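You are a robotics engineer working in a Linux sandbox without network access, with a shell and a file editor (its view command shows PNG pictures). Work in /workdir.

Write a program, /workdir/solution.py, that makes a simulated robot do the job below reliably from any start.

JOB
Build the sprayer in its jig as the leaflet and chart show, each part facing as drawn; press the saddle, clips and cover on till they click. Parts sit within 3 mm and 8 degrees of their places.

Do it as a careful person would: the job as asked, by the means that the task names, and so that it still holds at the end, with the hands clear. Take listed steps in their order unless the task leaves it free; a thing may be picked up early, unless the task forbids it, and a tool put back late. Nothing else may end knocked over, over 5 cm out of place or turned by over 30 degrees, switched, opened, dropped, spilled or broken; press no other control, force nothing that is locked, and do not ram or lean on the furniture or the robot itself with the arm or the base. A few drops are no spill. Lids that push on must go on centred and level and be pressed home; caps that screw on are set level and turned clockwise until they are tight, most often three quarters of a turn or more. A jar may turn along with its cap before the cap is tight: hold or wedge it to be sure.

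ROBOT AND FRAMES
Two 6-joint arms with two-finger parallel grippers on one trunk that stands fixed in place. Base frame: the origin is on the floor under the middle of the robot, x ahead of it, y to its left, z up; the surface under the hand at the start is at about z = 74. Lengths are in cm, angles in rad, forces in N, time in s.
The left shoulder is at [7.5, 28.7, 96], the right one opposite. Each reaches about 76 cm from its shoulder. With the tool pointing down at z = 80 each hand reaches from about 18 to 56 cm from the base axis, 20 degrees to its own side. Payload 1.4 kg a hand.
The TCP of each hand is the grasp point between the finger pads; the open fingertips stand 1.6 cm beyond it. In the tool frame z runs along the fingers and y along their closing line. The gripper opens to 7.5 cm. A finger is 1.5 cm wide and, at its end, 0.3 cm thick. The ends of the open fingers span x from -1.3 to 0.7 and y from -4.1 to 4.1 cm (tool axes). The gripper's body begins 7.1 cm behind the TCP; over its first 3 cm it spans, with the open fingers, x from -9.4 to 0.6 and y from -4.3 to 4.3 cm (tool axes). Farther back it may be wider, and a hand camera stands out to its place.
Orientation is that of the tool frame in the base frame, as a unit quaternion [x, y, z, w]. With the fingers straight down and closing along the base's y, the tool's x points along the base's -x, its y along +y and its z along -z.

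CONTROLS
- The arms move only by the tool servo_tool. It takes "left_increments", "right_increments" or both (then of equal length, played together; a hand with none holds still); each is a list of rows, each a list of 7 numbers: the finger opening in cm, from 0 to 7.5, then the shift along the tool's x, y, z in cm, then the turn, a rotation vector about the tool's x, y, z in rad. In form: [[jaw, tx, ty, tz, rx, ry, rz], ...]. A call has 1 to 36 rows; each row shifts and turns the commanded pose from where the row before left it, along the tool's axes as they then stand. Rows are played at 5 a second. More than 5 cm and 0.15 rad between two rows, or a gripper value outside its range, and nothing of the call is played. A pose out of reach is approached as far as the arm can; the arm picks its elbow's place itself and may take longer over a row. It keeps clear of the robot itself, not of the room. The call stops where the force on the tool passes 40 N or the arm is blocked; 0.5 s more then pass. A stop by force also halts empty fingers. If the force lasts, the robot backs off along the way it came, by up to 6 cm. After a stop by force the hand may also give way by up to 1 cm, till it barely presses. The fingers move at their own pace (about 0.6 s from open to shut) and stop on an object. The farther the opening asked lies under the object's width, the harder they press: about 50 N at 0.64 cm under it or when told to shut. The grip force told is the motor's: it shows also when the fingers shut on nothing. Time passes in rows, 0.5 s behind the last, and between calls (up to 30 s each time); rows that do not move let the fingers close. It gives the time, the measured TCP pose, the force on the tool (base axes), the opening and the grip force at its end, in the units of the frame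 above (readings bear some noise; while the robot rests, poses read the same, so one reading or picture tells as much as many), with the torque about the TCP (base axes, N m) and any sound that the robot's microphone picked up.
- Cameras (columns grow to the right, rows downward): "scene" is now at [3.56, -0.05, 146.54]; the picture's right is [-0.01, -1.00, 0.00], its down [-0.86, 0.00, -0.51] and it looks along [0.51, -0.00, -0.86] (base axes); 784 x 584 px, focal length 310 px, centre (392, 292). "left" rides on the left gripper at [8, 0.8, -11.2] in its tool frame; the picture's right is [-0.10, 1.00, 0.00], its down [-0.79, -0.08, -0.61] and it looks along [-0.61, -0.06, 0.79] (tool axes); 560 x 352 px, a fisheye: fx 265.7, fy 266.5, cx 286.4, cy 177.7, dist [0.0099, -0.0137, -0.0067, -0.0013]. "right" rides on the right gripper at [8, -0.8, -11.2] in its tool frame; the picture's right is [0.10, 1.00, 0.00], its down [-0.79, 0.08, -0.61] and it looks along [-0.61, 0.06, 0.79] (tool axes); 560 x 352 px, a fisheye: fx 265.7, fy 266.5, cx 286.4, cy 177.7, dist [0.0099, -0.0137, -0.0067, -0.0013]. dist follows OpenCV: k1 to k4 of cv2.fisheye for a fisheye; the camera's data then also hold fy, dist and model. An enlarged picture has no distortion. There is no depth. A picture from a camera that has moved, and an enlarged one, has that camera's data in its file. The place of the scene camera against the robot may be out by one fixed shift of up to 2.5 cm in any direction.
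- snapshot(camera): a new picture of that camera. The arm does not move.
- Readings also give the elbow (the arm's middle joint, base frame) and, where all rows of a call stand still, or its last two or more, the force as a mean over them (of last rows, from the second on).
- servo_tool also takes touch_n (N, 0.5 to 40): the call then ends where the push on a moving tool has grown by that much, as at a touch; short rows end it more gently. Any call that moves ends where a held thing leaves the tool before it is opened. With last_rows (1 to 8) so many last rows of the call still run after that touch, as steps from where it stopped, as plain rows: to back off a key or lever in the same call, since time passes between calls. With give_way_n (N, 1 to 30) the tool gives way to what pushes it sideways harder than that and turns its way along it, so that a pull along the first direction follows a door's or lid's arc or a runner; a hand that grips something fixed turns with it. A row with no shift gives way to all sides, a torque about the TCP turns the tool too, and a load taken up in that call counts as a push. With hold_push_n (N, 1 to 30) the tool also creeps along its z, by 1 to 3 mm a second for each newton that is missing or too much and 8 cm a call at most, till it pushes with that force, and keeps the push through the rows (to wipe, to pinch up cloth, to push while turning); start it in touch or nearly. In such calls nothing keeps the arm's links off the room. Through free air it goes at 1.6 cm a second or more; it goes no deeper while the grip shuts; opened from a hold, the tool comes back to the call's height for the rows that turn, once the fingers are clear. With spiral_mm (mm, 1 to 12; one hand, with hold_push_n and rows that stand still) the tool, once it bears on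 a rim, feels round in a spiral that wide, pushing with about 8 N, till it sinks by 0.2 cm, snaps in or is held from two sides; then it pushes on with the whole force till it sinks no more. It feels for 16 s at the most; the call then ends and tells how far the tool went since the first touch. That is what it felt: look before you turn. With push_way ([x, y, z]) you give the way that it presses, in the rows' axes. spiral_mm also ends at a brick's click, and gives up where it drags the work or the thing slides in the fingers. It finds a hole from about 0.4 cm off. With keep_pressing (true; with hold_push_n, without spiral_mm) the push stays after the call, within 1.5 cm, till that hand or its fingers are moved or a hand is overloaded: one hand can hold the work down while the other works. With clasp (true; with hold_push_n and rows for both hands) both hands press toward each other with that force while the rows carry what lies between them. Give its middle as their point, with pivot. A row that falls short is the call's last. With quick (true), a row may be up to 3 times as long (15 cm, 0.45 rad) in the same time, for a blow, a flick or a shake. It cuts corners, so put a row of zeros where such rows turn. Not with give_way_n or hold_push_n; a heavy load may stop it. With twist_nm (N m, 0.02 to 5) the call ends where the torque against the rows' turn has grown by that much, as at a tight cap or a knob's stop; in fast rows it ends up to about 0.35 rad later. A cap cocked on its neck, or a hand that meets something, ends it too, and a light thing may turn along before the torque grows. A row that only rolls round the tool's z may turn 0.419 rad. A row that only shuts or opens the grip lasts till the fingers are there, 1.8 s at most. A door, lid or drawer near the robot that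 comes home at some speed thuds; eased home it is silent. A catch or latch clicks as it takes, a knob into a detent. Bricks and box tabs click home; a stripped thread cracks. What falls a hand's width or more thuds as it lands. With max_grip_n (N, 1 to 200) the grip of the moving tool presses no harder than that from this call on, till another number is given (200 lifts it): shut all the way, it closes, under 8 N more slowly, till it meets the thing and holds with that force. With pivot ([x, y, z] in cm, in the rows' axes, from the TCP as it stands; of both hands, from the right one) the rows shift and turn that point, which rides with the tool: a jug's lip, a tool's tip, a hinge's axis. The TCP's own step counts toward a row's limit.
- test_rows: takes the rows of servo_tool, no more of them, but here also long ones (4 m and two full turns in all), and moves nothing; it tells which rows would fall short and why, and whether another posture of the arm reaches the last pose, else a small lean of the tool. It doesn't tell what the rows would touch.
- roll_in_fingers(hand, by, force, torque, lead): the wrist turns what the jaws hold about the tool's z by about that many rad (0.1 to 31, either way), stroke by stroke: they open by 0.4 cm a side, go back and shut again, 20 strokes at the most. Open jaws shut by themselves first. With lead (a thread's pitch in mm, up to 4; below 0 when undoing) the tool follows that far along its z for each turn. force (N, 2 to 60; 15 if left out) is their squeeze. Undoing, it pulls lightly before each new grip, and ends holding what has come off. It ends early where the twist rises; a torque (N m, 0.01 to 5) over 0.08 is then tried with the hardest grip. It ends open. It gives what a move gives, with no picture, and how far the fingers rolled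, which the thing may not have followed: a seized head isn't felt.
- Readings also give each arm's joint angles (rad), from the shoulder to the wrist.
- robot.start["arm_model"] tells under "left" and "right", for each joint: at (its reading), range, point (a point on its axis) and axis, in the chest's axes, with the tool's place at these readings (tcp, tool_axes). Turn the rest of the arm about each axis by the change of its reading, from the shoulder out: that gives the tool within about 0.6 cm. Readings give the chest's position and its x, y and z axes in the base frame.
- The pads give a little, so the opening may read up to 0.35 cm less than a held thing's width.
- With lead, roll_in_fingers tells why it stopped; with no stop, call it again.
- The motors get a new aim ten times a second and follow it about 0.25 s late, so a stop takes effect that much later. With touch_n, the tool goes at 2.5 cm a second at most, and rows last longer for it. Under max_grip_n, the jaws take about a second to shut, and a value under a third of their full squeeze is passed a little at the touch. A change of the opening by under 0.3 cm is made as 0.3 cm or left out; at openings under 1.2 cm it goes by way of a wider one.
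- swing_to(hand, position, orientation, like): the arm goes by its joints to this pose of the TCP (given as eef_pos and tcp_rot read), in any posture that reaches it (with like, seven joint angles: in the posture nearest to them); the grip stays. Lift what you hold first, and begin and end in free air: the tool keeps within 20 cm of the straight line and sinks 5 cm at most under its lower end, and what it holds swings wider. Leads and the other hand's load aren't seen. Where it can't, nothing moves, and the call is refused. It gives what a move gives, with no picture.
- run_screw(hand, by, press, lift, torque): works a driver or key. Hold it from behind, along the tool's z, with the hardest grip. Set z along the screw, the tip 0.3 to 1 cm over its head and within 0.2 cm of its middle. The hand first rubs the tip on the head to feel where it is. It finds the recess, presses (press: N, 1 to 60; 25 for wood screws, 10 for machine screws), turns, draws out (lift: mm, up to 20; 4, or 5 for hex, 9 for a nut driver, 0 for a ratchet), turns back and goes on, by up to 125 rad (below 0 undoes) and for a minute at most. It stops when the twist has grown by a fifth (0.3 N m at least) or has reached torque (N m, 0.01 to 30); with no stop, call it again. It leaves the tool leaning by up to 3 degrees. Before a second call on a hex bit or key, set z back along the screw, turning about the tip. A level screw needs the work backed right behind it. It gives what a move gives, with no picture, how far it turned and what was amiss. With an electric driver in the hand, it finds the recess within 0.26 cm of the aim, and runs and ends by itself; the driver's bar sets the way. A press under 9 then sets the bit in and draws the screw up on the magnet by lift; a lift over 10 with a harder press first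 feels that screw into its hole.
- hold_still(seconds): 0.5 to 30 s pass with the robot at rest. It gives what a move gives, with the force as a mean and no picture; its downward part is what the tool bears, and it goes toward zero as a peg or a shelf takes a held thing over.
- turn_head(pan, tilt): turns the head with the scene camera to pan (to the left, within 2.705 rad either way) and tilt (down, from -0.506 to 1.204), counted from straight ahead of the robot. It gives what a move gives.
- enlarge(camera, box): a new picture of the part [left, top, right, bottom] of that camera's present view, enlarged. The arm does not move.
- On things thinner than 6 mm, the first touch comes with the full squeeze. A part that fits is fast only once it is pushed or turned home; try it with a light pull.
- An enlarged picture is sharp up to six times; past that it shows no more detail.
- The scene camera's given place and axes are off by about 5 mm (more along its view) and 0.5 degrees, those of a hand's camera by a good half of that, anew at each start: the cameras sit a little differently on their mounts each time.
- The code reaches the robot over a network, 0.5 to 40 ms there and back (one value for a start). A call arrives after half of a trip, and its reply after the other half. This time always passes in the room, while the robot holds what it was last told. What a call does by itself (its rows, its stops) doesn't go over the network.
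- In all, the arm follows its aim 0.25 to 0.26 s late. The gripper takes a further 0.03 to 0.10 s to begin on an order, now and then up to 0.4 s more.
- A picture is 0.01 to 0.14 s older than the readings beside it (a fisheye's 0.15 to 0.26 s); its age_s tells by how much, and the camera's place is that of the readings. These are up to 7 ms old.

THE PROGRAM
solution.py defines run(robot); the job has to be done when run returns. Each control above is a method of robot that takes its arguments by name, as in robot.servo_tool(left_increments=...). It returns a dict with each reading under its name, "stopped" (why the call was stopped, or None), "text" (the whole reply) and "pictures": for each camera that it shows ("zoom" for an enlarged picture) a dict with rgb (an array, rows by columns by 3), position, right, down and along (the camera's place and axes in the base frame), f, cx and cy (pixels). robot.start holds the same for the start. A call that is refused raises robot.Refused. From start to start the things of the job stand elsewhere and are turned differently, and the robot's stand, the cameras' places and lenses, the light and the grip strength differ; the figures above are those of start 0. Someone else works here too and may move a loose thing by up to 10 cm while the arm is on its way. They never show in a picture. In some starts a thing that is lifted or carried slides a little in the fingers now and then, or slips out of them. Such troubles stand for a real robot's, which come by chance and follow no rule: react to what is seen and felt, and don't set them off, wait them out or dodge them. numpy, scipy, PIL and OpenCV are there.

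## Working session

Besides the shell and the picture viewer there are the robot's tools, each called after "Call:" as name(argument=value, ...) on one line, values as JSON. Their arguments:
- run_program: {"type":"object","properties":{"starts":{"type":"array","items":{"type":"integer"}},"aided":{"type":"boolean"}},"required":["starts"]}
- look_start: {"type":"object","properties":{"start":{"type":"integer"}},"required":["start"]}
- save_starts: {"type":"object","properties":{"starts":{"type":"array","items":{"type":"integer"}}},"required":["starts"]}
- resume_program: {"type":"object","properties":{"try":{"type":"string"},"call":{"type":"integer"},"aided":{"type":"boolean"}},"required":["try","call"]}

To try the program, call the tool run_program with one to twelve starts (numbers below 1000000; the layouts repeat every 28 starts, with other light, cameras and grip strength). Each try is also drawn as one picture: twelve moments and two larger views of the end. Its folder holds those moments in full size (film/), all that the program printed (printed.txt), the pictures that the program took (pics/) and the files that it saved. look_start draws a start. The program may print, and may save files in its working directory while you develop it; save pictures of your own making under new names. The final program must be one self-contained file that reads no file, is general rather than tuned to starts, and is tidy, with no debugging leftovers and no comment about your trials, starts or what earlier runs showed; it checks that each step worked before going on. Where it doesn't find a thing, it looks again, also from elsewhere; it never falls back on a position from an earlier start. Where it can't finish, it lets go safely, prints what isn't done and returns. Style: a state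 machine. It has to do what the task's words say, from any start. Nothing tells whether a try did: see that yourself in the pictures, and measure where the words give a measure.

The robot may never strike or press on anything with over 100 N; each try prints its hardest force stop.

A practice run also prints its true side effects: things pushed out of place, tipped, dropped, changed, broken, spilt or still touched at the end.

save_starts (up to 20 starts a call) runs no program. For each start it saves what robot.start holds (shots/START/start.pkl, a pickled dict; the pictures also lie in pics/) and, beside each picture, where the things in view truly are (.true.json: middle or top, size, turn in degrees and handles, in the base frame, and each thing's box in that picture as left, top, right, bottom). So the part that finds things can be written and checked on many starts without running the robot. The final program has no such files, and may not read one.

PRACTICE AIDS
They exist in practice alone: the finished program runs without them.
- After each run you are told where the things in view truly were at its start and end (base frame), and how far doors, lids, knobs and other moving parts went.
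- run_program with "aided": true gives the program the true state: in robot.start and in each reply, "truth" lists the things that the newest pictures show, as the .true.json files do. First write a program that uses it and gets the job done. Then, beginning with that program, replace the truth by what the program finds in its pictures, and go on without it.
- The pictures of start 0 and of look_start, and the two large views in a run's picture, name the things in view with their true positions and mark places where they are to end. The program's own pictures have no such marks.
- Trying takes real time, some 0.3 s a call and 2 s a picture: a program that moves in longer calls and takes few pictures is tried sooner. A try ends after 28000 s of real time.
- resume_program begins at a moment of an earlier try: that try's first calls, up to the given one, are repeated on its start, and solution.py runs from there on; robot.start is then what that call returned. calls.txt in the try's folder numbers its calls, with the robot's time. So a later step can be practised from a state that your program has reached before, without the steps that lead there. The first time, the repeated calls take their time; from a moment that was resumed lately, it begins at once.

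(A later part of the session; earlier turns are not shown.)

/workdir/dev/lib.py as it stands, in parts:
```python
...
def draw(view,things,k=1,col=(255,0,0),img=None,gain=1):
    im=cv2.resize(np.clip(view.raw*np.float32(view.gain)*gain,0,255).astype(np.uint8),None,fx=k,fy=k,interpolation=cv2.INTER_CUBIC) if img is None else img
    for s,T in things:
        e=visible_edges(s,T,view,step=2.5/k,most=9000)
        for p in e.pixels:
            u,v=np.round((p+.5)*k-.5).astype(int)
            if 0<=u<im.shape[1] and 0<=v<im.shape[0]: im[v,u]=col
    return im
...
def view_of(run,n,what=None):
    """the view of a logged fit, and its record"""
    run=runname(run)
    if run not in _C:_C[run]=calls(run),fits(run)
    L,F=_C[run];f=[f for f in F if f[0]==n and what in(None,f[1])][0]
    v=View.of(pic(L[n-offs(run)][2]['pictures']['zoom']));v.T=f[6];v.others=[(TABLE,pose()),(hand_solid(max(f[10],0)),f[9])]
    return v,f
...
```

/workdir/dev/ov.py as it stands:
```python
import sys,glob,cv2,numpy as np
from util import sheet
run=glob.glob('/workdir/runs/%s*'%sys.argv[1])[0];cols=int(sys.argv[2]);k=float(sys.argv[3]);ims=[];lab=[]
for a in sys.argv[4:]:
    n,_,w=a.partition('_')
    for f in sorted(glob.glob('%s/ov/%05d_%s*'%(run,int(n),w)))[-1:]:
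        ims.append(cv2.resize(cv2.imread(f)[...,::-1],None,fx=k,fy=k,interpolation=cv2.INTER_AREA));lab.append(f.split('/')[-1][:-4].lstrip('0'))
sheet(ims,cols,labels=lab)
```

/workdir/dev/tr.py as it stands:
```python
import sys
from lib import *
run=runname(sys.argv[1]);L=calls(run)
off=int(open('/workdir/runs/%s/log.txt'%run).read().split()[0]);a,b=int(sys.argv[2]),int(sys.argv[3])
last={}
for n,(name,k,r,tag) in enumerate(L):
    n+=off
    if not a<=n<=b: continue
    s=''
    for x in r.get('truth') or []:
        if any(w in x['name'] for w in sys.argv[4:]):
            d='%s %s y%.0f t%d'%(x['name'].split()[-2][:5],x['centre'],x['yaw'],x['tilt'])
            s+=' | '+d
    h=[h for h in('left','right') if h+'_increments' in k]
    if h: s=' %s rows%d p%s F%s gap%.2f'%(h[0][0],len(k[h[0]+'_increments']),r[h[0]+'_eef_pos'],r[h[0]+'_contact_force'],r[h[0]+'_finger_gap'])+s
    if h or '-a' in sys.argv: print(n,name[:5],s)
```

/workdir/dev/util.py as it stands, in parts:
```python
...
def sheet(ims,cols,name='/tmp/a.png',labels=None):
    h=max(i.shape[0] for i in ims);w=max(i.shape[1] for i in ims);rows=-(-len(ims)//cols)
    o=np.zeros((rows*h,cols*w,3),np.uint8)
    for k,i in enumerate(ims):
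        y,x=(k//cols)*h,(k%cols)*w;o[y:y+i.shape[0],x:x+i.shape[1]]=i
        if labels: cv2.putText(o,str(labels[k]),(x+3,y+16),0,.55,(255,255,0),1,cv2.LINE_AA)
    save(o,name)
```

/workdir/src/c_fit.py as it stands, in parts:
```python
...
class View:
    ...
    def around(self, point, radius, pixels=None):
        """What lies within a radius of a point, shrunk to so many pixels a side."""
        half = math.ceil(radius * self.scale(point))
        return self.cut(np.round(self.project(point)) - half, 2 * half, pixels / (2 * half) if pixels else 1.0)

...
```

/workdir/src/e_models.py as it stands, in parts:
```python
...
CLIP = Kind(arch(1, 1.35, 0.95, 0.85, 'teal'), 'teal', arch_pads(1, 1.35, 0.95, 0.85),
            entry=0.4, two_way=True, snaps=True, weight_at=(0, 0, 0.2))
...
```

```bash
cd /workdir; cut -c1-210 runs/022_start0/log.txt
```

```text
378 t=561 real=136 choose battery cell
378 t=561 real=137 plan charging board
    R w0.2 c1.8 [40.38 -38.64 78.32] t0 az47 r0 sl16.0 -> [42.33 -0.45 80.23] t0 az-95 r0 sl3.1 seat
378 t=561 real=137 approach charging board
    381 sight 0.52 [-0.18 0.07 0.01] [-0.00 -0.30 -179.70]  s-0.0%
381 t=570 real=143 plan charging board
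    R w0.2 c2.1 [40.42 -41.35 78.33] t0 az-97 r0 sl18.3 -> [42.33 -0.45 80.23] t0 az-95 r0 sl3.1 seat
381 t=570 real=144 approach charging board
    383 sight 0.55 [-0.08 0.12 0.02] [-0.20 0.60 -0.10]  s0.0%
    reach [0.17 -0.05 0.02]
    385 sight 0.31 [-0.020 0.010 -0.003] [-0.20 -0.20 0.00]  s0.1%
    reach [0.019 0.024 -0.079]
391 t=586 real=154 grasp charging board
    gap 0.06 0.16 F [-0.60 -0.20 -0.80]
    394 held 0.76 [-0.072 0.039 -0.042] [-0.30 -0.80 -0.20] n31 s0.0%
394 t=589 real=157 carry charging board
395 t=594 real=160 align charging board
    396 held 0.85 [0.02 0.13 -0.01] [-0.20 -0.80 -3.20] n38 s-0.0%
    397 base 0.68 [-0.02 0.08 0.12] [0.10 -0.10 -0.40] n1125 s-0.0%
    align [0.10 0.09 -0.94] [-0.45 -0.52 -3.26]
      left [0.01 0.00 0.09] [0.38 -0.46 0.03]
    402 held 0.86 [0.002 0.002 -0.005] [0.00 0.10 -0.10] n38 s-0.0%
    402 base 0.69 [-0.013 -0.001 0.033] [0.10 0.00 -0.10] n519 s-0.0%
    align [-0.00 0.01 0.12] [0.51 -0.39 -0.11]
      left [-0.00 0.01 0.12] [0.51 -0.39 -0.11]
402 t=599 real=167 insert charging board
    down [-0.17 -0.17 -1.16] [-2.30 -1.50 4.50]
    404 held 0.89 [-0.010 -0.001 -0.001] [-0.10 -0.20 0.10] n32 s-0.0%
    404 base 0.68 [0.01 0.01 -0.14] [0.00 0.10 -0.00] n487 s0.0%
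    inserted [-0.17 -0.17 -1.30] [0.07 0.12 -0.13]
    down [-0.18 -0.47 -1.34] [3.00 3.60 7.50]
    413 held 0.92 [-0.000 -0.004 -0.000] [-0.10 0.00 0.20] n38 s-0.0%
    413 base 0.67 [-0.001 0.075 0.046] [0.10 -0.10 0.00] n502 s-0.0%
    inserted [-0.18 -0.39 -1.29] [-0.14 -0.07 0.26]
    down [-0.11 0.12 -1.26] [2.60 2.60 6.10]
    419 held 0.92 [-0.002 -0.017 0.005] [-0.00 0.10 0.50] n36 s-0.0%
    419 base 0.67 [0.011 -0.033 -0.047] [-0.00 0.10 -0.00] n466 s0.0%
    inserted [-0.12 0.09 -1.30] [0.17 -0.01 0.64]
    down [0.09 -0.11 -1.11] [1.70 0.90 5.10]
    426 held 0.76 [-0.007 -0.009 -0.007] [-0.20 -0.10 0.20] n37 s-0.0%
    426 base 0.68 [0.010 0.008 -0.000] [0.00 0.00 -0.20] n508 s0.0%
    inserted [0.09 -0.11 -1.12] [-0.16 -0.50 -0.12]
    down [-0.28 -0.15 -1.25] [-2.20 -2.20 5.10]
    435 held 0.87 [0.006 0.033 0.007] [0.50 -0.10 -0.90] n36 s0.0%
    435 base 0.66 [0.034 -0.040 -0.017] [-0.10 -0.00 -0.10] n504 s-0.0%
    inserted [-0.22 -0.19 -1.26] [-0.25 0.55 -0.86]
    down [-0.19 -0.77 -1.32] [3.00 3.80 7.70]
    444 held 0.90 [0.005 -0.009 -0.001] [-0.20 0.20 0.30] n38 s-0.0%
    444 base 0.65 [0.043 0.067 0.032] [0.00 0.00 -0.10] n517 s0.0%
    inserted [-0.15 -0.70 -1.29] [0.17 -0.17 0.75]
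    down [-0.12 0.44 -1.29] [2.90 3.40 7.60]
    450 held 0.92 [-0.013 -0.003 -0.010] [0.00 -0.20 0.10] n37 s-0.0%
    450 base 0.71 [0.002 -0.041 -0.023] [0.000 0.000 -0.000] n445 s0.0%
    inserted [-0.13 0.39 -1.32] [0.13 -0.08 0.34]
450 t=660 real=222 release charging board
    released 0.53 [-0.011 -0.015 -0.079 -0.002 0.003 0.001]
454 t=667 real=227 check charging board
    456 base 0.66 [-0.03 -0.01 0.12] [-0.10 0.10 0.00] n1192 s-0.0%
    456 placed 0.64 [0.43 0.33 0.31] [-2.40 2.10 -3.60] n172 s-0.3%
    CHECK charging board 0.62 4.84
    459 base 0.64 [0.19 -0.05 0.09] [0.20 0.20 -0.80] n893 s-0.0%
    459 placed 0.21 [0.45 -0.49 0.42] [-5.50 -1.90 -3.40] n316 s-0.0%
    CHECK charging board 0.79 6.73
    462 base 0.66 [-0.02 0.05 0.10] [0.20 0.10 -0.80] n1164 s-0.0%
    462 placed 0.29 [0.42 -0.14 0.63] [-14.60 1.80 -3.50] n463 s-0.1%
    CHECK charging board 0.77 15.12
    463 sight 0.05 [0.44 0.52 -0.07] [-0.00 -0.90 0.30]  s-0.2%
463 t=682 real=241 choose charging board
463 t=682 real=241 search charging board
    survey: jig [50.43 -3.94] boards [1, -1] missing []
473 t=689 real=257 choose charging board
473 t=689 real=257 plan charging board
    L w0.2 c2.4 [43.20 2.47 80.79] t26 az-99 r2 sl9.1 -> [42.36 0.61 80.63] t0 az-95 r0 sl3.3 seat
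473 t=689 real=257 approach charging board
    475 sight 0.64 [-0.21 -0.17 0.07] [0.10 0.30 -0.20]  s-0.0%
    reach [-0.05 -0.14 0.17]
    477 sight 0.65 [-0.06 -0.09 0.05] [-0.10 0.70 -0.30]  s-0.3%
    reach [0.004 0.028 0.051]
480 t=707 real=266 grasp charging board
    gap 0.06 0.16 F [0.30 0.40 0.00]
    483 held 0.60 [0.053 0.002 -0.024] [-0.30 0.20 -0.30] n120 s-0.1%
483 t=710 real=270 carry charging board
484 t=713 real=271 align charging board
    485 held 0.66 [0.007 -0.031 -0.024] [0.40 0.00 0.80] n107 s-0.2%
    486 base 0.74 [0.085 0.083 0.043] [-0.10 0.20 -0.80] n1211 s-0.0%
    align [0.09 0.03 -1.04] [0.16 0.04 0.13]
      left [-0.02 0.02 0.21] [0.02 0.22 -0.00]
    490 held 0.65 [-0.006 0.003 0.011] [0.10 0.10 -0.10] n121 s-0.2%
    490 base 0.72 [0.023 0.034 0.025] [0.10 -0.00 -0.00] n612 s-0.0%
    align [-0.00 0.06 0.25] [-0.06 0.09 -0.11]
      left [-0.011 0.002 0.089] [0.05 0.06 0.33]
491 t=718 real=279 insert charging board
    down [0.001 -0.040 0.019] [1.50 -1.70 3.70]
    493 held 0.45 [-0.026 0.022 0.042] [-0.20 -0.70 -0.90] n102 s-0.1%
    493 base 0.70 [0.002 0.031 0.001] [0.00 -0.00 -0.10] n605 s-0.0%
    inserted [-0.017 0.018 0.061] [1.03 0.20 -0.59]
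493 t=721 real=283 release charging board
    released 0.53 [-0.010 0.007 -0.077 -0.002 -0.001 -0.001]
497 t=727 real=287 check charging board
    499 base 0.69 [0.017 0.014 0.040] [0.00 -0.00 -0.10] n1209 s0.0%
    499 placed 0.46 [-0.025 0.022 0.033] [-0.40 -0.10 0.10] n163 s-0.1%
    CHECK charging board 0.05 0.42
499 t=727 real=290 choose charging board
499 t=727 real=290 plan control board
    R w0.2 c2.0 [36.50 -34.28 78.50] t8 az3 r0 sl20.9 -> [46.67 -3.09 80.42] t7 az-2 r0 sl3.0 seat
499 t=727 real=291 approach control board
    502 sight 0.51 [0.07 0.18 -0.02] [2.10 0.60 -0.00]  s-0.0%
    reach [0.02 -0.07 0.34]
    505 sight 0.45 [-0.003 0.066 -0.023] [1.10 0.80 -0.20]  s0.1%
    reach [-0.07 -0.09 -0.10]
511 t=747 real=302 grasp control board
    gap 0.34 0.16 F [-1.60 -0.50 0.50]
    514 held 0.49 [-0.086 -0.008 -0.057] [0.50 2.20 -1.50] n182 s0.0%
514 t=750 real=306 carry control board
515 t=754 real=308 align control board
    516 held 0.50 [0.028 -0.011 0.018] [0.60 -0.40 -0.20] n176 s0.0%
    517 base 0.71 [0.08 0.04 0.10] [0.10 0.10 -0.80] n823 s-0.0%
    align [0.04 -0.06 -0.86] [0.64 0.32 -0.85]
      left [0.002 0.043 0.065] [0.23 -0.32 0.14]
    520 held 0.55 [0.005 0.010 -0.050] [-0.60 0.30 -0.10] n179 s-0.0%
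    520 base 0.70 [0.062 -0.035 0.019] [0.00 0.00 -0.10] n283 s0.0%
    align [0.075 -0.001 0.035] [-0.34 -0.59 -0.12]
      left [0.11 -0.02 -0.12] [-0.12 -0.80 0.19]
525 t=762 real=318 insert control board
    down [-0.09 -0.15 -0.06] [-0.20 -0.40 1.60]
    push [-0.10 -0.14 -0.02] [-0.10 0.10 3.60]
    528 held 0.82 [0.003 0.062 0.022] [-2.40 0.60 0.20] n143 s0.0%
    528 base 0.68 [-0.065 0.043 -0.079] [-0.000 0.000 0.000] n268 s0.0%
    inserted [-0.17 -0.16 -0.08] [-2.54 -0.92 -0.08]
528 t=766 real=323 release control board
    released 0.68 [-0.00 -0.00 -0.27 -0.00 0.01 0.00]
532 t=772 real=327 check control board
    534 base 0.69 [-0.02 -0.00 0.11] [0.000 -0.000 0.000] n1042 s0.0%
    534 placed 0.84 [0.03 0.14 0.12] [2.00 4.20 0.20] n252 s-0.1%
    CHECK control board 0.19 4.63
534 t=772 real=329 choose control board
534 t=772 real=329 plan far cell clip
    R w2.7 c6.0 [35.90 -20.33 75.96] t37 az151 r0 sl7.5 -> [47.40 3.63 80.05] t52 az-2 r0 sl12.4 seat
534 t=772 real=330 approach far cell clip
    536 sight 0.50 [-0.31 0.10 0.10] [-0.10 -0.00 1.60]  s-1.0%
    reach [0.11 -0.04 0.24]
    538 sight 0.34 [0.029 0.070 0.035] [-0.30 -0.30 0.10]  s-1.0%
    reach [0.02 -0.17 -0.01]
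544 t=785 real=338 grasp far cell clip
    gap 2.55 2.70 F [1.00 0.20 -0.20]
    547 held 0.72 [0.10 0.20 -0.13] [0.00 1.20 -1.90] n175 s-0.8%
547 t=788 real=341 carry far cell clip
548 t=792 real=344 align far cell clip
    549 held 0.70 [-0.008 -0.028 0.007] [1.50 1.00 1.00] n170 s-0.6%
    550 base 0.65 [0.16 0.04 0.21] [0.20 0.00 -0.90] n483 s-0.0%
    align [0.07 0.06 -0.85] [0.53 -1.35 0.93]
      left [-0.02 0.03 0.16] [0.35 -0.31 0.12]
    553 held 0.60 [0.065 -0.005 -0.044] [-0.90 3.00 -0.30] n99 s-0.8%
    553 base 0.65 [0.036 -0.039 0.034] [-0.10 -0.10 -0.10] n131 s0.0%
    align [0.09 -0.01 0.22] [-0.06 -3.37 -0.89]
      left [0.01 0.01 0.26] [0.60 -1.07 0.09]
558 t=801 real=355 insert far cell clip
    down [-0.02 0.02 0.32] [-2.10 -0.50 2.20]
    push [-0.02 0.04 0.38] [-1.10 -1.80 4.00]
    561 held 0.29 [-0.13 -0.16 0.12] [0.40 -3.00 -0.00] n86 s-0.0%
    561 base 0.67 [0.03 -0.04 -0.10] [0.00 0.20 -0.00] n105 s0.0%
    inserted [0.01 -0.00 0.28] [0.88 -0.91 0.07]
561 t=805 real=359 release far cell clip
    released 3.15 [0.04 0.03 0.12 -0.00 0.00 -0.00]
565 t=812 real=365 check far cell clip
    567 base 0.64 [-0.05 0.07 0.11] [0.10 -0.00 0.00] n484 s-0.0%
    567 placed 0.49 [0.25 -0.00 0.02] [0.30 7.20 -1.20] n130 s0.7%
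    CHECK far cell clip 0.25 7.26
567 t=812 real=368 press far cell clip
    press left [49.28 3.49 81.12] t10 az-31 r0 sl1.8
    571 base 0.66 [0.21 0.01 0.12] [-0.00 0.10 -0.90] n852 s-0.0%
    touch [0.09 -0.08 0.15] [-2.10 2.00 1.40]
    push [0.07 -0.07 0.10] [0.60 -1.60 5.70] False
    push [0.063 -0.068 0.010] [1.10 -0.40 10.10] False
    push [0.08 -0.08 -0.14] [-0.10 0.30 13.10] False
    REPLY 835.00 None ['heard', 'pictures'] ['heard: snap']
    push [0.02 -0.04 -0.26] [-0.50 0.40 16.80] False
    push [0.00 -0.03 -0.33] [0.20 0.80 21.20] False
    push [-0.13 -0.03 -0.50] [0.30 0.10 23.50] False
    push [-0.23 0.03 -0.63] [0.00 0.40 27.80] False
583 t=848 real=395 check far cell clip
    585 base 0.64 [0.031 0.046 0.028] [-0.10 0.10 -0.00] n785 s-0.0%
    585 placed 0.62 [0.16 -0.02 -0.23] [5.80 -2.60 3.00] n94 s0.4%
    CHECK far cell clip 0.28 6.97
585 t=848 real=397 press far cell clip
    press left [49.04 3.39 80.87] t10 az-32 r0 sl2.0
    588 base 0.50 [0.18 0.07 0.14] [-0.50 0.10 -0.80] n828 s0.0%
    touch [0.05 0.02 0.29] [-0.20 0.40 1.10]
    push [0.02 0.04 0.20] [1.00 0.60 5.50] False
    push [-0.02 0.06 0.12] [0.70 -0.90 10.90] False
    push [-0.027 0.064 0.055] [-1.30 0.20 12.40] False
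    push [-0.08 0.09 -0.03] [0.30 0.80 17.50] False
    push [-0.10 0.11 -0.11] [0.30 0.50 20.90] False
    push [-0.17 0.15 -0.21] [-1.40 0.40 24.30] False
    push [-0.28 0.22 -0.39] [-0.20 0.90 30.20] False
601 t=875 real=419 check far cell clip
    603 base 0.63 [0.052 -0.071 -0.008] [0.40 0.00 -0.10] n802 s-0.0%
    603 placed 0.63 [0.19 -0.03 -0.27] [5.60 -3.00 3.00] n97 s0.9%
    CHECK far cell clip 0.33 7.04
603 t=875 real=422 plan far cell clip
    L w2.7 c2.3 [48.37 3.37 80.13] t19 az18 r6 sl4.2 -> [48.27 3.61 80.84] t15 az-2 r0 sl4.6 seat
603 t=875 real=422 approach far cell clip
    605 sight 0.68 [1.45 0.22 -1.17] [-5.50 3.00 -4.10]  s0.9%
605 t=878 real=426 plan far cell clip
    NO PLAN
605 t=878 real=426 search far cell clip
    survey: jig [50.43 -3.94] boards [1, -1] missing []
615 t=884 real=441 choose far cell clip
615 t=884 real=441 plan far cell clip
    R w2.7 c15.4 [33.17 -11.19 76.26] t22 az-162 r0 sl7.7 -> [36.61 16.56 76.77] t56 az75 r0 sl14.4 table
615 t=884 real=441 approach far cell clip
    617 sight 0.53 [-0.28 -0.08 0.12] [-0.10 0.00 0.50]  s-1.1%
    reach [-0.026 -0.067 0.089]
    619 sight 0.38 [-0.012 0.082 0.024] [0.00 -0.10 0.00]  s-0.7%
    reach [0.00 -0.08 -0.16]
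625 t=903 real=453 grasp far cell clip
    gap 2.29 2.70 F [1.00 0.60 -0.10]
    628 held 0.13 [0.57 0.10 0.10] [-1.50 9.10 -0.60] n187 s-0.1%
628 t=907 real=456 let_go far cell clip
630 t=910 real=458 search far cell clip
    survey: jig [50.43 -3.94] boards [1, -1] missing []
640 t=914 real=475 choose far cell clip
640 t=914 real=475 plan far cell clip
    R w2.7 c15.3 [32.16 -11.34 76.26] t22 az-161 r0 sl8.6 -> [36.61 16.56 76.77] t56 az75 r0 sl14.4 table
640 t=914 real=475 approach far cell clip
    642 sight 0.51 [-0.24 -0.10 0.10] [-0.20 0.10 0.40]  s-1.0%
    reach [-0.06 -0.04 0.09]
    644 sight 0.36 [-0.04 0.10 0.03] [0.00 -0.10 0.00]  s-0.8%
    reach [0.028 -0.063 -0.021]
646 t=930 real=483 grasp far cell clip
    gap 2.56 2.70 F [-0.60 -1.10 0.20]
    649 held 0.81 [-0.03 0.13 -0.20] [-0.00 -0.10 -2.00] n171 s-0.9%
649 t=933 real=486 carry far cell clip
650 t=937 real=488 put_down far cell clip
    651 held 0.48 [-0.17 -0.04 0.19] [1.20 -3.30 0.70] n128 s0.6%
    down [-0.23 -0.34 -0.37 -0.01 0.00 0.00] [-0.10 -1.10 2.80]
653 t=940 real=491 release far cell clip
    released 3.46 [0.00 0.01 -0.17 0.00 0.00 0.00]
657 t=946 real=494 relocate far cell clip
    658 sight 0.28 [0.02 -0.25 -0.20] [0.40 1.50 2.40]  s-0.0%
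658 t=946 real=495 choose far cell clip
658 t=946 real=495 plan far cell clip
    L w1.2 c5.0 [37.90 18.34 78.18] t16 az-169 r7 sl9.3 -> [48.78 4.19 81.22] t15 az-91 r0 sl7.4 seat
658 t=946 real=496 approach far cell clip
    661 sight 0.56 [-0.52 2.86 -0.29] [6.50 -1.30 -0.30]  s-0.2%
661 t=956 real=501 plan far cell clip
    L w1.2 c5.0 [37.33 20.96 77.90] t15 az167 r0 sl10.4 -> [48.78 4.19 81.22] t15 az-91 r0 sl7.4 seat
661 t=956 real=501 approach far cell clip
    663 sight 0.73 [-0.21 0.08 0.13] [-16.90 -66.90 0.50]  s1.0%
663 t=958 real=503 plan far cell clip
    L w1.2 c10.8 [35.15 21.52 76.97] t16 az-17 r1 sl25.3 -> [36.90 17.83 77.74] t41 az60 r0 sl17.7 table
663 t=958 real=504 approach far cell clip
    665 sight 0.93 [0.10 -0.08 -0.31] [18.00 72.50 -1.20]  s1.3%
665 t=961 real=506 plan far cell clip
    L w1.2 c5.2 [37.43 20.91 77.65] t21 az168 r0 sl8.2 -> [48.78 4.19 81.22] t15 az-91 r0 sl7.4 seat
665 t=961 real=506 approach far cell clip
    667 sight 0.71 [-0.03 0.03 0.21] [-0.90 -5.70 0.40]  s1.2%
    reach [0.18 -0.01 0.19]
    669 sight 0.64 [-0.057 -0.043 -0.038] [-0.80 -3.30 -0.20]  s1.0%
    reach [-0.062 -0.050 0.067]
674 t=972 real=514 grasp far cell clip
    gap 1.12 1.20 F [3.70 -1.20 -0.50]
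    677 held 0.79 [-0.05 0.05 -0.12] [0.10 7.70 0.30] n77 s0.5%
677 t=975 real=517 carry far cell clip
678 t=980 real=520 align far cell clip
    679 held 0.59 [0.20 0.02 -0.04] [-0.70 6.70 0.40] n69 s0.8%
    680 base 0.66 [0.01 0.10 0.01] [0.00 0.20 -0.90] n1070 s-0.0%
    align [0.14 0.16 -1.10] [6.73 -0.62 -0.67]
      left [0.04 0.28 -1.17] [1.11 0.32 0.11]
    686 held 0.54 [-0.40 -0.01 -0.02] [0.30 -16.20 -0.20] n54 s-0.6%
    686 base 0.69 [0.081 0.013 -0.016] [0.00 -0.00 0.10] n460 s0.0%
    align [0.11 -0.10 -1.19] [-15.10 0.81 -0.19]
      left [0.08 -0.02 -1.08] [0.72 -0.00 0.18]
    692 held 0.44 [0.19 -0.01 -0.02] [1.00 7.60 0.50] n72 s-0.3%
    692 base 0.66 [-0.07 -0.20 -0.00] [-0.10 0.10 -0.30] n514 s-0.0%
    align [0.01 -0.06 -1.16] [8.26 0.99 0.18]
      left [-0.15 0.06 -1.01] [1.00 0.60 0.05]
    698 held 0.54 [0.12 0.04 -0.20] [-0.40 1.30 -0.10] n76 s-1.7%
    698 base 0.68 [0.089 0.088 0.007] [0.000 -0.000 0.000] n471 s0.0%
    align [-0.02 0.23 -1.22] [2.28 0.16 -0.02]
      left [-0.06 0.22 -1.19] [1.18 0.47 0.01]
703 t=1014 real=559 insert far cell clip
    down [0.04 0.35 -1.48] [2.00 0.30 9.10]
    705 held 0.48 [0.04 0.06 0.29] [-0.70 6.60 0.30] n82 s1.1%
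    705 base 0.66 [-0.085 -0.074 -0.076] [0.10 0.00 -0.10] n450 s0.0%
    inserted [0.02 0.37 -1.28] [8.40 -0.30 0.50]
    down [0.09 0.25 -1.42] [-0.60 0.40 7.30]
    714 held 0.72 [0.057 -0.089 -0.058] [-0.10 1.10 -0.10] n105 s0.8%
    714 base 0.69 [0.053 0.083 -0.003] [0.10 -0.10 0.10] n447 s0.0%
    inserted [0.06 0.40 -1.49] [3.11 0.50 0.63]
    down [0.04 0.34 -1.52] [-0.10 1.40 9.10]
    723 held 0.69 [-0.34 -0.01 -0.07] [0.20 -14.20 -0.10] n87 s-0.6%
    723 base 0.70 [0.036 0.042 0.008] [0.000 -0.000 0.000] n449 s0.0%
    inserted [0.06 0.04 -1.57] [-13.14 1.37 0.04]
    down [0.40 0.24 -1.48] [0.30 1.80 9.00]
    732 held 0.62 [0.18 0.01 0.02] [-0.20 7.50 -0.30] n75 s-0.2%
    732 base 0.68 [-0.08 -0.17 0.00] [-0.10 0.00 -0.00] n494 s-0.0%
    inserted [0.33 0.24 -1.51] [8.72 -0.55 0.10]
    down [0.03 0.25 -1.33] [0.70 1.00 9.10]
    741 held 0.54 [-0.006 -0.004 0.003] [0.60 -0.30 0.20] n87 s-0.2%
    741 base 0.69 [0.005 0.042 -0.020] [0.00 -0.00 -0.10] n455 s0.0%
    inserted [0.04 0.29 -1.35] [0.80 0.82 0.54]
    down [-0.13 0.03 -1.40] [-0.30 2.40 8.60]
    750 held 0.43 [-0.004 0.005 0.013] [-0.80 0.20 -0.00] n91 s-0.1%
    750 base 0.69 [-0.015 -0.002 0.010] [0.000 -0.000 0.000] n495 s-0.0%
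    inserted [-0.14 0.03 -1.38] [2.93 -0.07 0.26]
    down [-0.17 0.44 -1.33] [-0.10 2.10 8.10]
    759 held 0.66 [-0.005 0.002 -0.007] [-0.30 -0.40 0.20] n94 s-0.2%
    759 base 0.69 [-0.013 -0.033 -0.008] [0.00 0.00 -0.10] n434 s-0.0%
    inserted [-0.18 0.40 -1.34] [0.87 0.51 -0.13]
759 t=1103 real=651 release far cell clip
    released 1.62 [-0.17 0.11 -0.27 -0.00 0.00 0.00]
763 t=1109 real=656 check far cell clip
    765 base 0.66 [0.10 0.19 0.15] [-0.30 -0.10 0.30] n1159 s-0.0%
    765 placed 0.68 [0.013 0.051 -0.012] [-2.40 -1.00 -0.20] n65 s0.0%
    CHECK far cell clip 0.05 2.64
765 t=1109 real=659 press far cell clip
    press left [48.92 3.58 81.09] t10 az-32 r0 sl2.1
    768 base 0.65 [0.27 -0.04 0.09] [-0.10 0.20 -1.00] n823 s-0.0%
    touch [-0.09 0.12 0.12] [1.90 -1.70 1.00]
    push [-0.10 0.14 0.04] [-1.00 0.70 4.20] False
    push [-0.14 0.14 -0.05] [-2.50 0.90 8.10] False
    push [-0.18 0.16 -0.10] [0.40 -0.70 13.90] False
    push [-0.19 0.18 -0.20] [-1.80 0.90 15.80] False
    push [-0.23 0.20 -0.27] [1.60 -1.50 22.00] False
    push [-0.28 0.23 -0.35] [-0.80 0.50 24.90] False
    push [-0.40 0.29 -0.53] [-1.40 -0.40 28.10] False
785 t=1142 real=685 check far cell clip
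    787 base 0.65 [0.084 0.050 0.045] [0.10 -0.10 0.00] n833 s-0.0%
    787 placed 0.67 [0.05 -0.01 -0.26] [-3.50 3.80 -2.20] n59 s0.6%
    CHECK far cell clip 0.27 5.61
787 t=1142 real=687 press far cell clip
```

```bash
cd /workdir/dev; python3 ov.py 022 3 .77 385_sight 394_held 402_held 404_held 456_placed 459_placed 505_sight 514_held 534_placed; python3 tr.py 022 391 404 charging | cut -c1-150
```

```text
391 servo  r rows2 p[41.9, -40.73, 78.5] F[-0.7, 0.1, -0.2] gap1.00 | charg [41.6, -39.1, 76.1] y-84 t0
392 servo  r rows3 p[41.93, -40.76, 78.51] F[-0.6, -0.2, -0.8] gap0.06 | charg [41.6, -39.1, 76.1] y-84 t0
393 servo  r rows6 p[41.82, -40.75, 80.9] F[-0.1, -0.7, -1.4] gap0.06 | charg [41.4, -39.1, 78.5] y-84 t0
395 servo  r rows20 p[42.52, 1.29, 82.74] F[1.0, 0.1, 0.6] gap0.06 | charg [42.6, 1.7, 80.5] y-91 t1
398 servo  r rows5 p[42.79, 1.61, 81.91] F[-1.3, -1.4, 0.1] gap0.06 | charg [43.0, 2.1, 79.6] y-94 t1
399 servo  r rows2 p[42.72, 1.52, 81.85] F[-0.8, -2.1, -0.1] gap0.06 | charg [42.9, 2.0, 79.5] y-94 t1
400 servo  r rows2 p[42.68, 1.47, 82.37] F[-1.9, -2.4, -1.1] gap0.06 | charg [42.8, 2.0, 80.1] y-94 t1
401 servo  r rows2 p[42.57, 1.35, 81.72] F[-1.0, 0.8, 0.1] gap0.06 | charg [42.7, 1.8, 79.4] y-94 t2
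403 servo  r rows9 p[42.72, 1.53, 81.4] F[-2.3, -1.5, 4.5] gap0.06 | charg [42.8, 2.0, 79.2] y-94 t1
```

View /tmp/a.png

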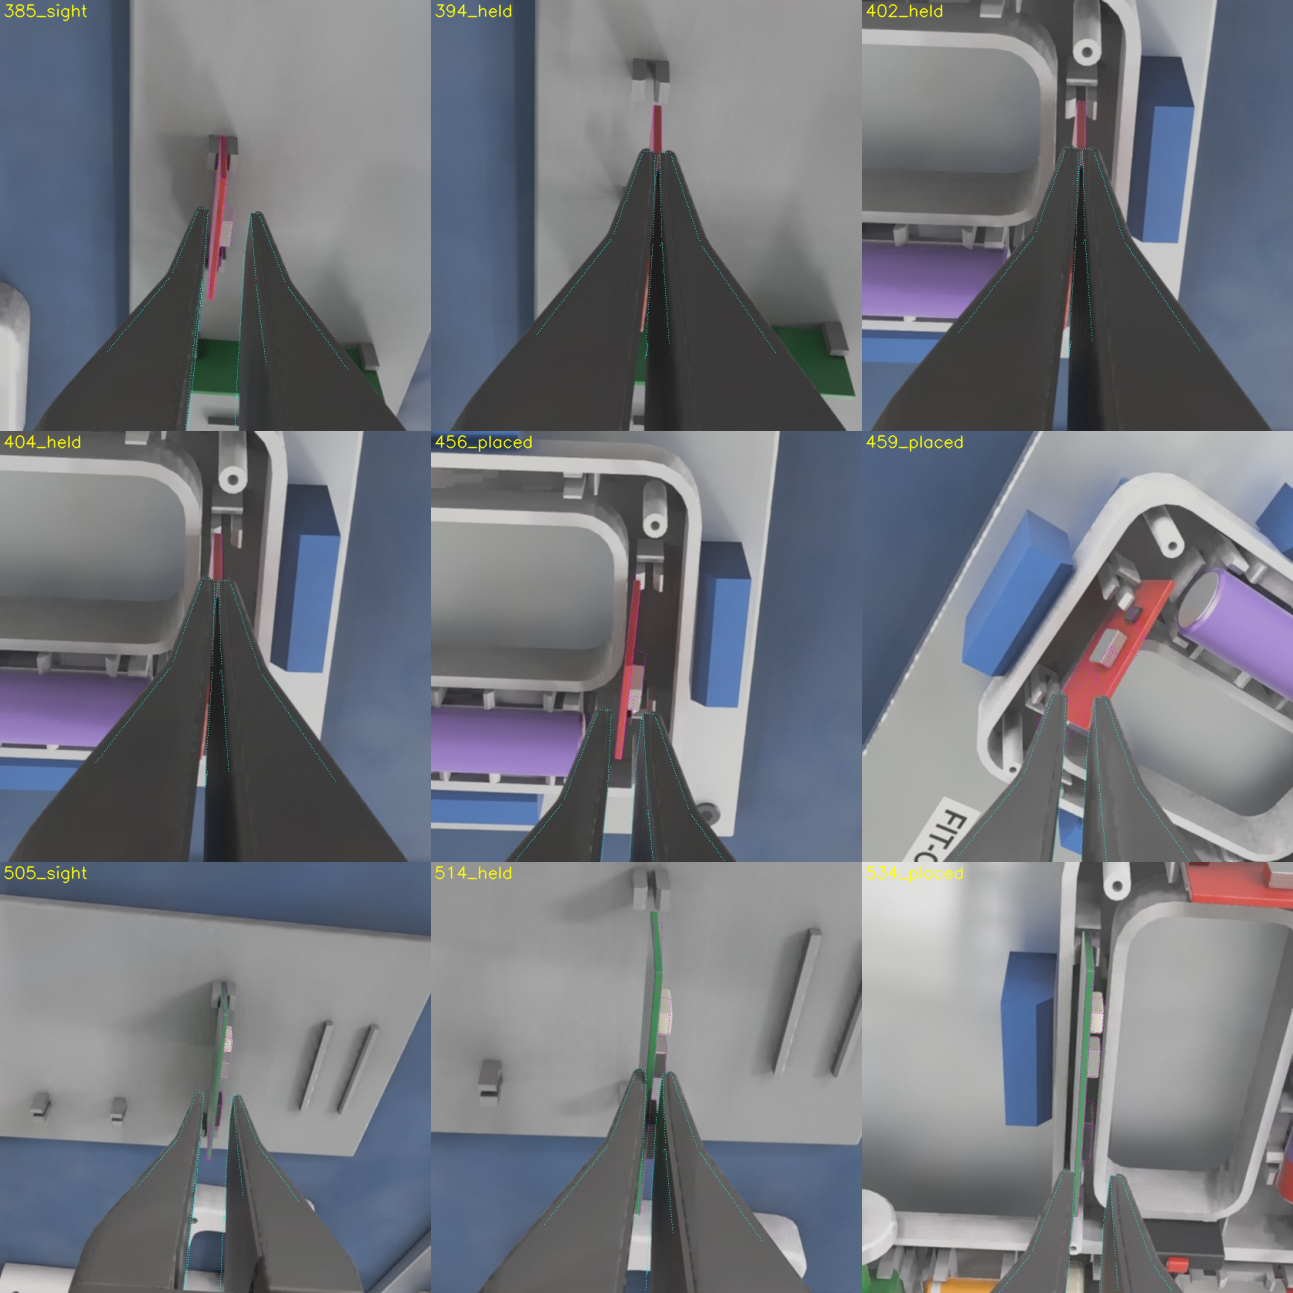

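```bash
cd /workdir/dev; python3 ov.py 022 3 .77 536_sight 547_held 553_held 561_held 567_placed 585_placed 603_placed 605_sight 628_held; python3 tr.py 022 544 585 clip | cut -c1-170 | awk 'NR%2==1'
```

```text
544 servo  r rows2 p[36.25, -19.23, 75.33] F[0.0, 0.1, -0.3] gap3.48 | cell [35.8, -19.1, 74.6] y64 t90 | cell [33.2, -10.8, 74.6] y110 t90
546 servo  r rows6 p[36.24, -19.26, 77.5] F[1.3, -0.3, -0.4] gap2.55 | cell [35.9, -19.0, 76.8] y66 t90 | cell [33.2, -10.8, 74.6] y110 t90
551 servo  r rows2 p[47.55, 5.32, 80.86] F[0.4, 0.1, -0.2] gap2.55 | cell [49.0, 4.6, 79.1] y91 t0 | cell [33.2, -10.8, 74.6] y110 t90
554 servo  r rows5 p[47.61, 5.29, 80.87] F[0.0, 0.0, 0.0] gap2.55 | cell [49.2, 4.5, 79.2] y89 t3 | cell [33.2, -10.8, 74.6] y110 t90
556 servo  r rows2 p[47.6, 5.4, 80.86] F[-0.3, -2.1, 0.8] gap2.55 | cell [49.2, 4.6, 79.2] y89 t3 | cell [33.2, -10.8, 74.6] y110 t90
558 servo  r rows2 p[47.63, 5.17, 80.77] F[-0.5, -0.6, 0.2] gap2.55 | cell [49.1, 4.5, 79.1] y89 t3 | cell [33.2, -10.8, 74.6] y110 t90
560 servo  r rows6 p[47.59, 5.22, 80.3] F[-1.1, -1.8, 4.0] gap2.55 | cell [49.1, 4.6, 78.7] y90 t3 | cell [33.2, -10.8, 74.6] y110 t90
563 servo  r rows3 p[47.65, 5.24, 80.42] F[0.8, -0.1, 0.4] gap3.15 | cell [49.1, 4.5, 78.7] y89 t0 | cell [33.2, -10.8, 74.6] y110 t90
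565 servo  r rows6 p[44.75, 5.39, 82.99] F[0.9, 1.2, -1.1] gap3.15 | cell [49.1, 4.5, 78.7] y89 t0 | cell [33.2, -10.8, 74.6] y110 t90
569 servo  l rows21 p[49.49, 4.58, 82.52] F[-1.9, 1.0, -0.5] gap0.00 | cell [49.1, 4.5, 78.7] y89 t0 | cell [33.2, -10.8, 74.6] y110 t90
573 servo  l rows5 p[49.85, 4.32, 81.16] F[-2.1, 2.0, 1.4] gap0.00 | cell [49.2, 4.5, 78.7] y89 t0 | cell [33.2, -10.8, 74.6] y110 t90
575 servo  l rows7 p[49.81, 4.31, 81.02] F[1.1, -0.4, 10.1] gap0.00 | cell [49.2, 4.5, 78.6] y89 t1 | cell [33.2, -10.8, 74.6] y110 t90
577 servo  l rows7 p[49.79, 4.39, 80.75] F[-0.5, 0.4, 16.8] gap0.00 | cell [49.2, 4.5, 78.5] y89 t3 | cell [33.2, -10.8, 74.6] y110 t90
579 servo  l rows6 p[49.64, 4.37, 80.51] F[0.3, 0.1, 23.5] gap0.00 | cell [49.2, 4.5, 78.5] y89 t3 | cell [33.2, -10.8, 74.6] y110 t90
581 servo  l rows15 p[49.84, 4.3, 81.07] F[-0.8, 0.3, 0.7] gap0.00 | cell [49.1, 4.5, 78.5] y89 t0 | cell [33.2, -10.8, 74.6] y110 t90
583 servo  l rows3 p[49.55, 4.73, 82.14] F[1.1, 0.5, 0.0] gap4.00 | cell [49.1, 4.5, 78.5] y89 t0 | cell [33.2, -10.8, 74.6] y110 t90
```

View /tmp/a.png

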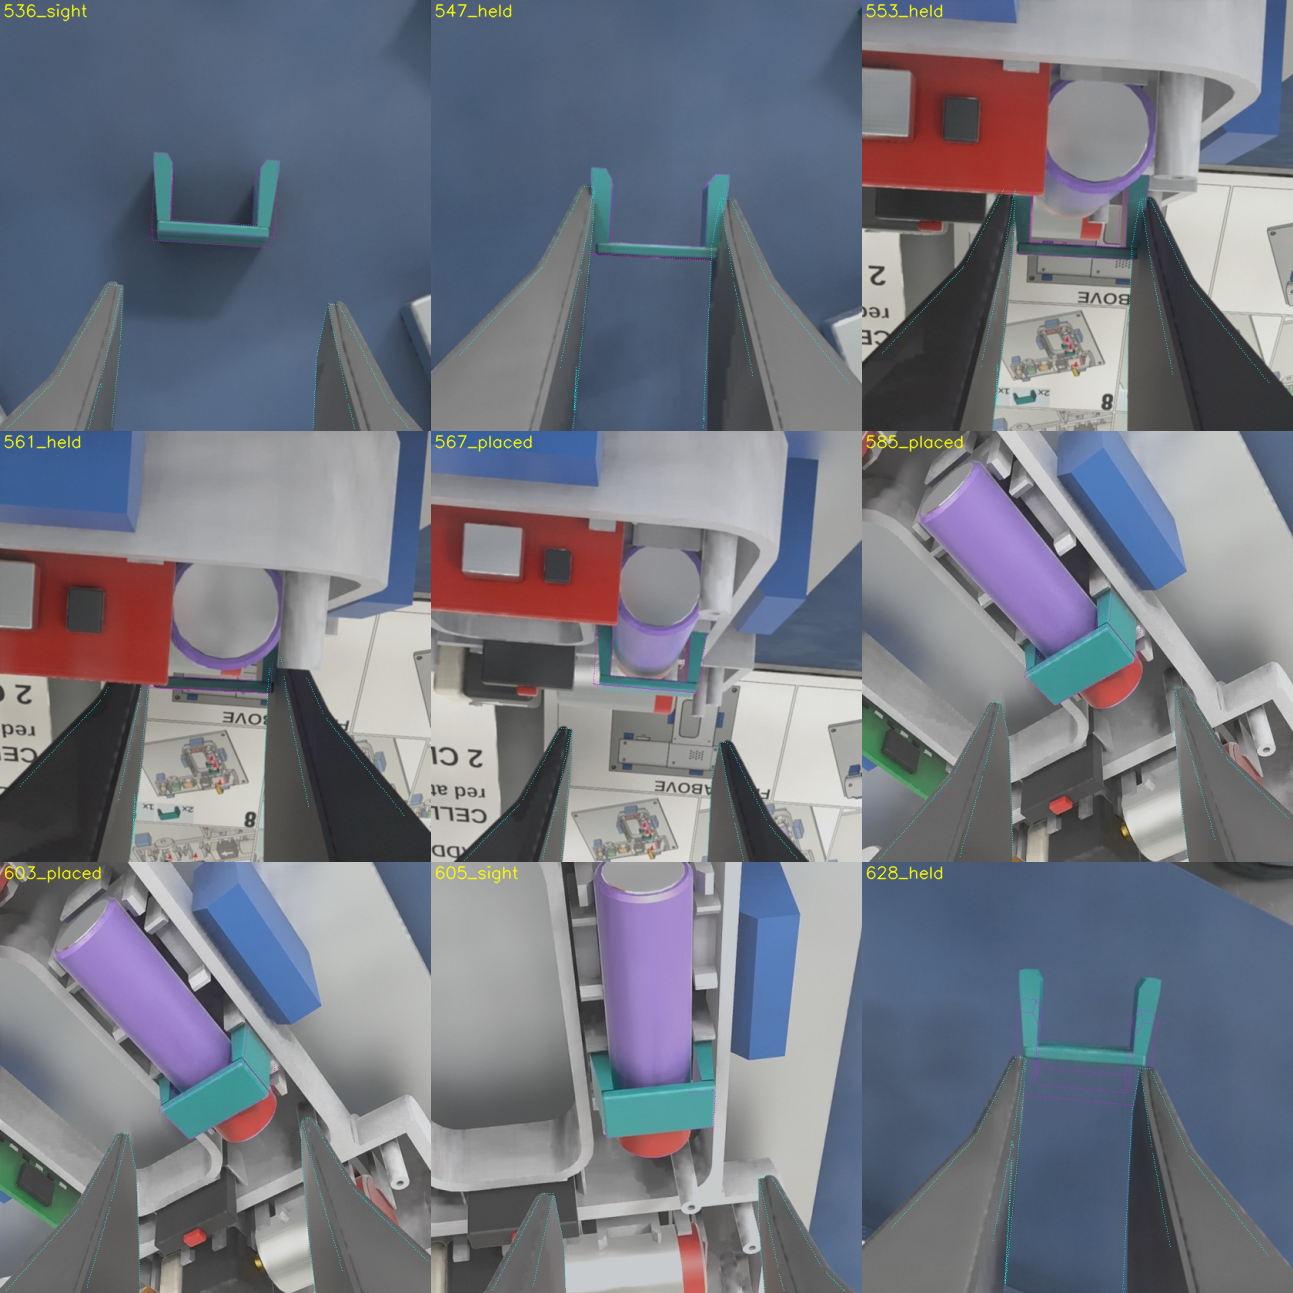

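```bash
cd /workdir/dev; cat > t.py <<'E'
from lib import *
ims=[]
for n,w in((536,'sight'),(547,'held'),(585,'placed'),(605,'sight'),(661,'sight'),(667,'sight')):
    v,f=view_of('022',n,w);c=v.around(f[4][:3,3],2.2);k=420/c.size[0]
    ims.append(draw(c,[(CLIP.solid,f[4])],k,(255,0,255),gain=1.5))
sheet(ims,3)
E
python3 t.py; cat m_parts.py | head -60
```

```text
from m_jig import *
def G(p): return type('g',(),p)
def motor(p):
    g=G(p);return Solid([rod(g.r,1,-g.l,g.b,'silver',bevel=.06),rod(g.r,1,g.b,g.l,'red',bevel=.06),rod(g.sr,1,-g.sl,-g.l,'brass',bevel=.04,sides=16)])
def pump(p):
    g=G(p);z=g.h+.005
    return Solid([box(about(0,g.w),(g.b,g.l),about(0,g.h),'black',bevel=.15),box(about(0,g.w),(-g.l,g.b),about(0,g.h),'cream',bevel=.15),rod(g.sr,1,-g.sl,-g.l,'cream',(0,g.sz),bevel=.04,sides=16),
      box(about(0,g.aw),(g.a1,g.a0),(g.h,z),'white'),prism([(-g.ah,g.a1),(g.ah,g.a1),(0,g.a2)],2,g.h,z,'white')])
def filt(p):
    g=G(p);y=[-g.l,-g.a,-g.b,g.b,g.a,g.l]
    return Solid([rod(g.r,1,y[i],y[i+1],'white' if i%2 else 'orange',bevel=.08 if i in(0,4) else 0) for i in range(5)])
def valve(p):
    g=G(p);return Solid([box(about(0,g.w),about(0,g.l),about(0,g.h),'green',bevel=.13),rod(g.sr,0,-g.sl,-g.w,'green',(0,g.sz),bevel=.05,sides=16)])
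def jet(p):
    g=G(p);return Solid([rod(g.r,1,-g.l,g.l,'brass',bevel=.08),Piece(ring(circle(g.a,sides=16),1,-g.l),ring(circle(g.b,sides=16),1,-g.n),'black')])
def lamp(p):
    g=G(p);return Solid([box(about(0,g.w),about(0,g.t),about(0,g.h),'navy')]+[box(about(g.r*math.cos(k*np.pi/3),g.a),(-g.d,-g.t),about(g.z+g.r*math.sin(k*np.pi/3),g.b),'cream',bevel=.03) for k in range(6)])
def cell(p):
    g=G(p);return Solid([rod(g.r,0,-g.l,g.b,'purple',bevel=.06),rod(g.r,0,g.b,g.c,'red'),rod(g.r,0,g.c,g.l,'purple',bevel=.06)])
def switch(p):
    g=G(p);return Solid([box(about(0,g.t),about(0,g.l),about(0,g.h),'black',bevel=.06),box(about(0,g.a),about(0,g.b),(g.h,g.z),'red',bevel=.05)])
def control(p):
    g=G(p);return Solid([box(about(0,g.l),about(0,g.t),about(0,g.h),'green'),box((g.a0,g.a1),(g.t,g.ad),(g.az0,g.az1),'black',bevel=.02),box((g.b0,g.b1),(g.t,g.bd),(g.bz0,g.bz1),'silver',bevel=.03),box((g.c0,g.c1),(g.t,g.cd),(g.cz0,g.cz1),'cream',bevel=.02)])
def charge(p):
    g=G(p);return Solid([box(about(0,g.t),about(0,g.l),about(0,g.h),'red'),box((-g.ad,-g.t),about(0,g.a),(g.az0,g.az1),'silver',bevel=.03),box((-g.bd,-g.t),(g.b0,g.b1),(g.bz0,g.bz1),'black')])
def arch(axis,paint):
    def f(p):
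        g=G(p);L=[prism(rectangle(about(0,g.o),(g.h-g.t,g.h)),1-axis,-g.w,g.w,paint,bevel=.02)]
        for s in(-1,1):L.append(prism([(s*g.o,g.h-g.t),(s*g.o,-g.h),(s*(g.i+g.cw),-g.h),(s*g.i,g.ch-g.h),(s*g.i,g.h-g.t)],1-axis,-g.w,g.w,paint))
        return Solid(L)
    return f
PM={'pump motor':(motor,dict(r=1.33,l=2.1,b=1.4,sr=.35,sl=2.72),'l'),
'water pump':(pump,dict(w=1.3,h=1.3,l=1.75,b=-.75,sr=.3,sl=2.25,sz=0.,aw=.2,a0=1.4,a1=.4,ah=.55,a2=-.45),'l'),
'inline filter':(filt,dict(r=.9,l=1.6,a=1.35,b=1.05),'l'),
'inlet valve':(valve,dict(w=.9,l=1.1,h=1.05,sr=.35,sl=2.4,sz=.4),'l'),
'brass jet':(jet,dict(r=.8,l=.8,a=.5,b=.25,n=1.1),'l'),
'lamp board':(lamp,dict(w=1.7,t=.08,h=1.6,r=.75,a=.2,b=.15,d=.28,z=0.),'w'),
'battery cell':(cell,dict(r=.9,l=3.25,b=2.0,c=3.15),'l'),
'trigger switch':(switch,dict(t=.32,l=1.4,h=1.0,a=.2,b=.3,z=1.25),'l'),
'control board':(control,dict(l=3.5,t=.08,h=1.3,a0=.6,a1=1.8,ad=.3,az0=-.3,az1=.5,b0=-1.35,b1=-.65,bd=.38,bz0=-.2,bz1=.4,c0=-2.35,c1=-1.85,cd=.38,cz0=-.4,cz1=.4),'l'),
'charging board':(charge,dict(t=.08,l=2.,h=1.3,ad=.4,a=.45,az0=-.2,az1=.4,bd=.2,b0=.85,b1=1.25,bz0=.1,bz1=.5),'l'),
'motor saddle':(arch(0,'yellow'),dict(o=1.8,h=1.,t=.25,w=.6,i=1.42,cw=.15,ch=.25),'o'),
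'cell clip':(arch(1,'teal'),dict(o=1.35,h=.85,t=.25,w=.6,i=.96,cw=.15,ch=.25),'o')}
if __name__=='__main__':
    P=runpics('007_start17');tr={}
    for t in P[0][1]['truth']: tr.setdefault(t['name'],t)
    F=fingers(FG,7.5);out={};ims=[]
    for n,(b,par,fix) in PM.items():
        S=b(par);t=tr[n];R0=rz((t['yaw']+90)*DEG);Rs=[R0]
        if n=='motor saddle':Rs=[R0@rx(np.pi/2),R0@rx(-np.pi/2)]
        if n=='cell clip':Rs=[R0@ry(np.pi/2),R0@ry(-np.pi/2)]
        obs=[]
        for fn,e in P:
            if e['tag']!=n:continue
            h='left' if t['centre'][1]>0 else 'right';v=V(fn);H=readT(e,h);v.others=[(F,H)];best=None
            for R in Rs:
                T0=pose(R,t['centre']-R@S.middle)
                f=fit_pose(S,T0,[v],spread(.6,.06),reach=.35,search=2)
                if best is None or f.score>best.score:best=f
            obs.append([v,best.T,spread(2,.1),best.T])
```

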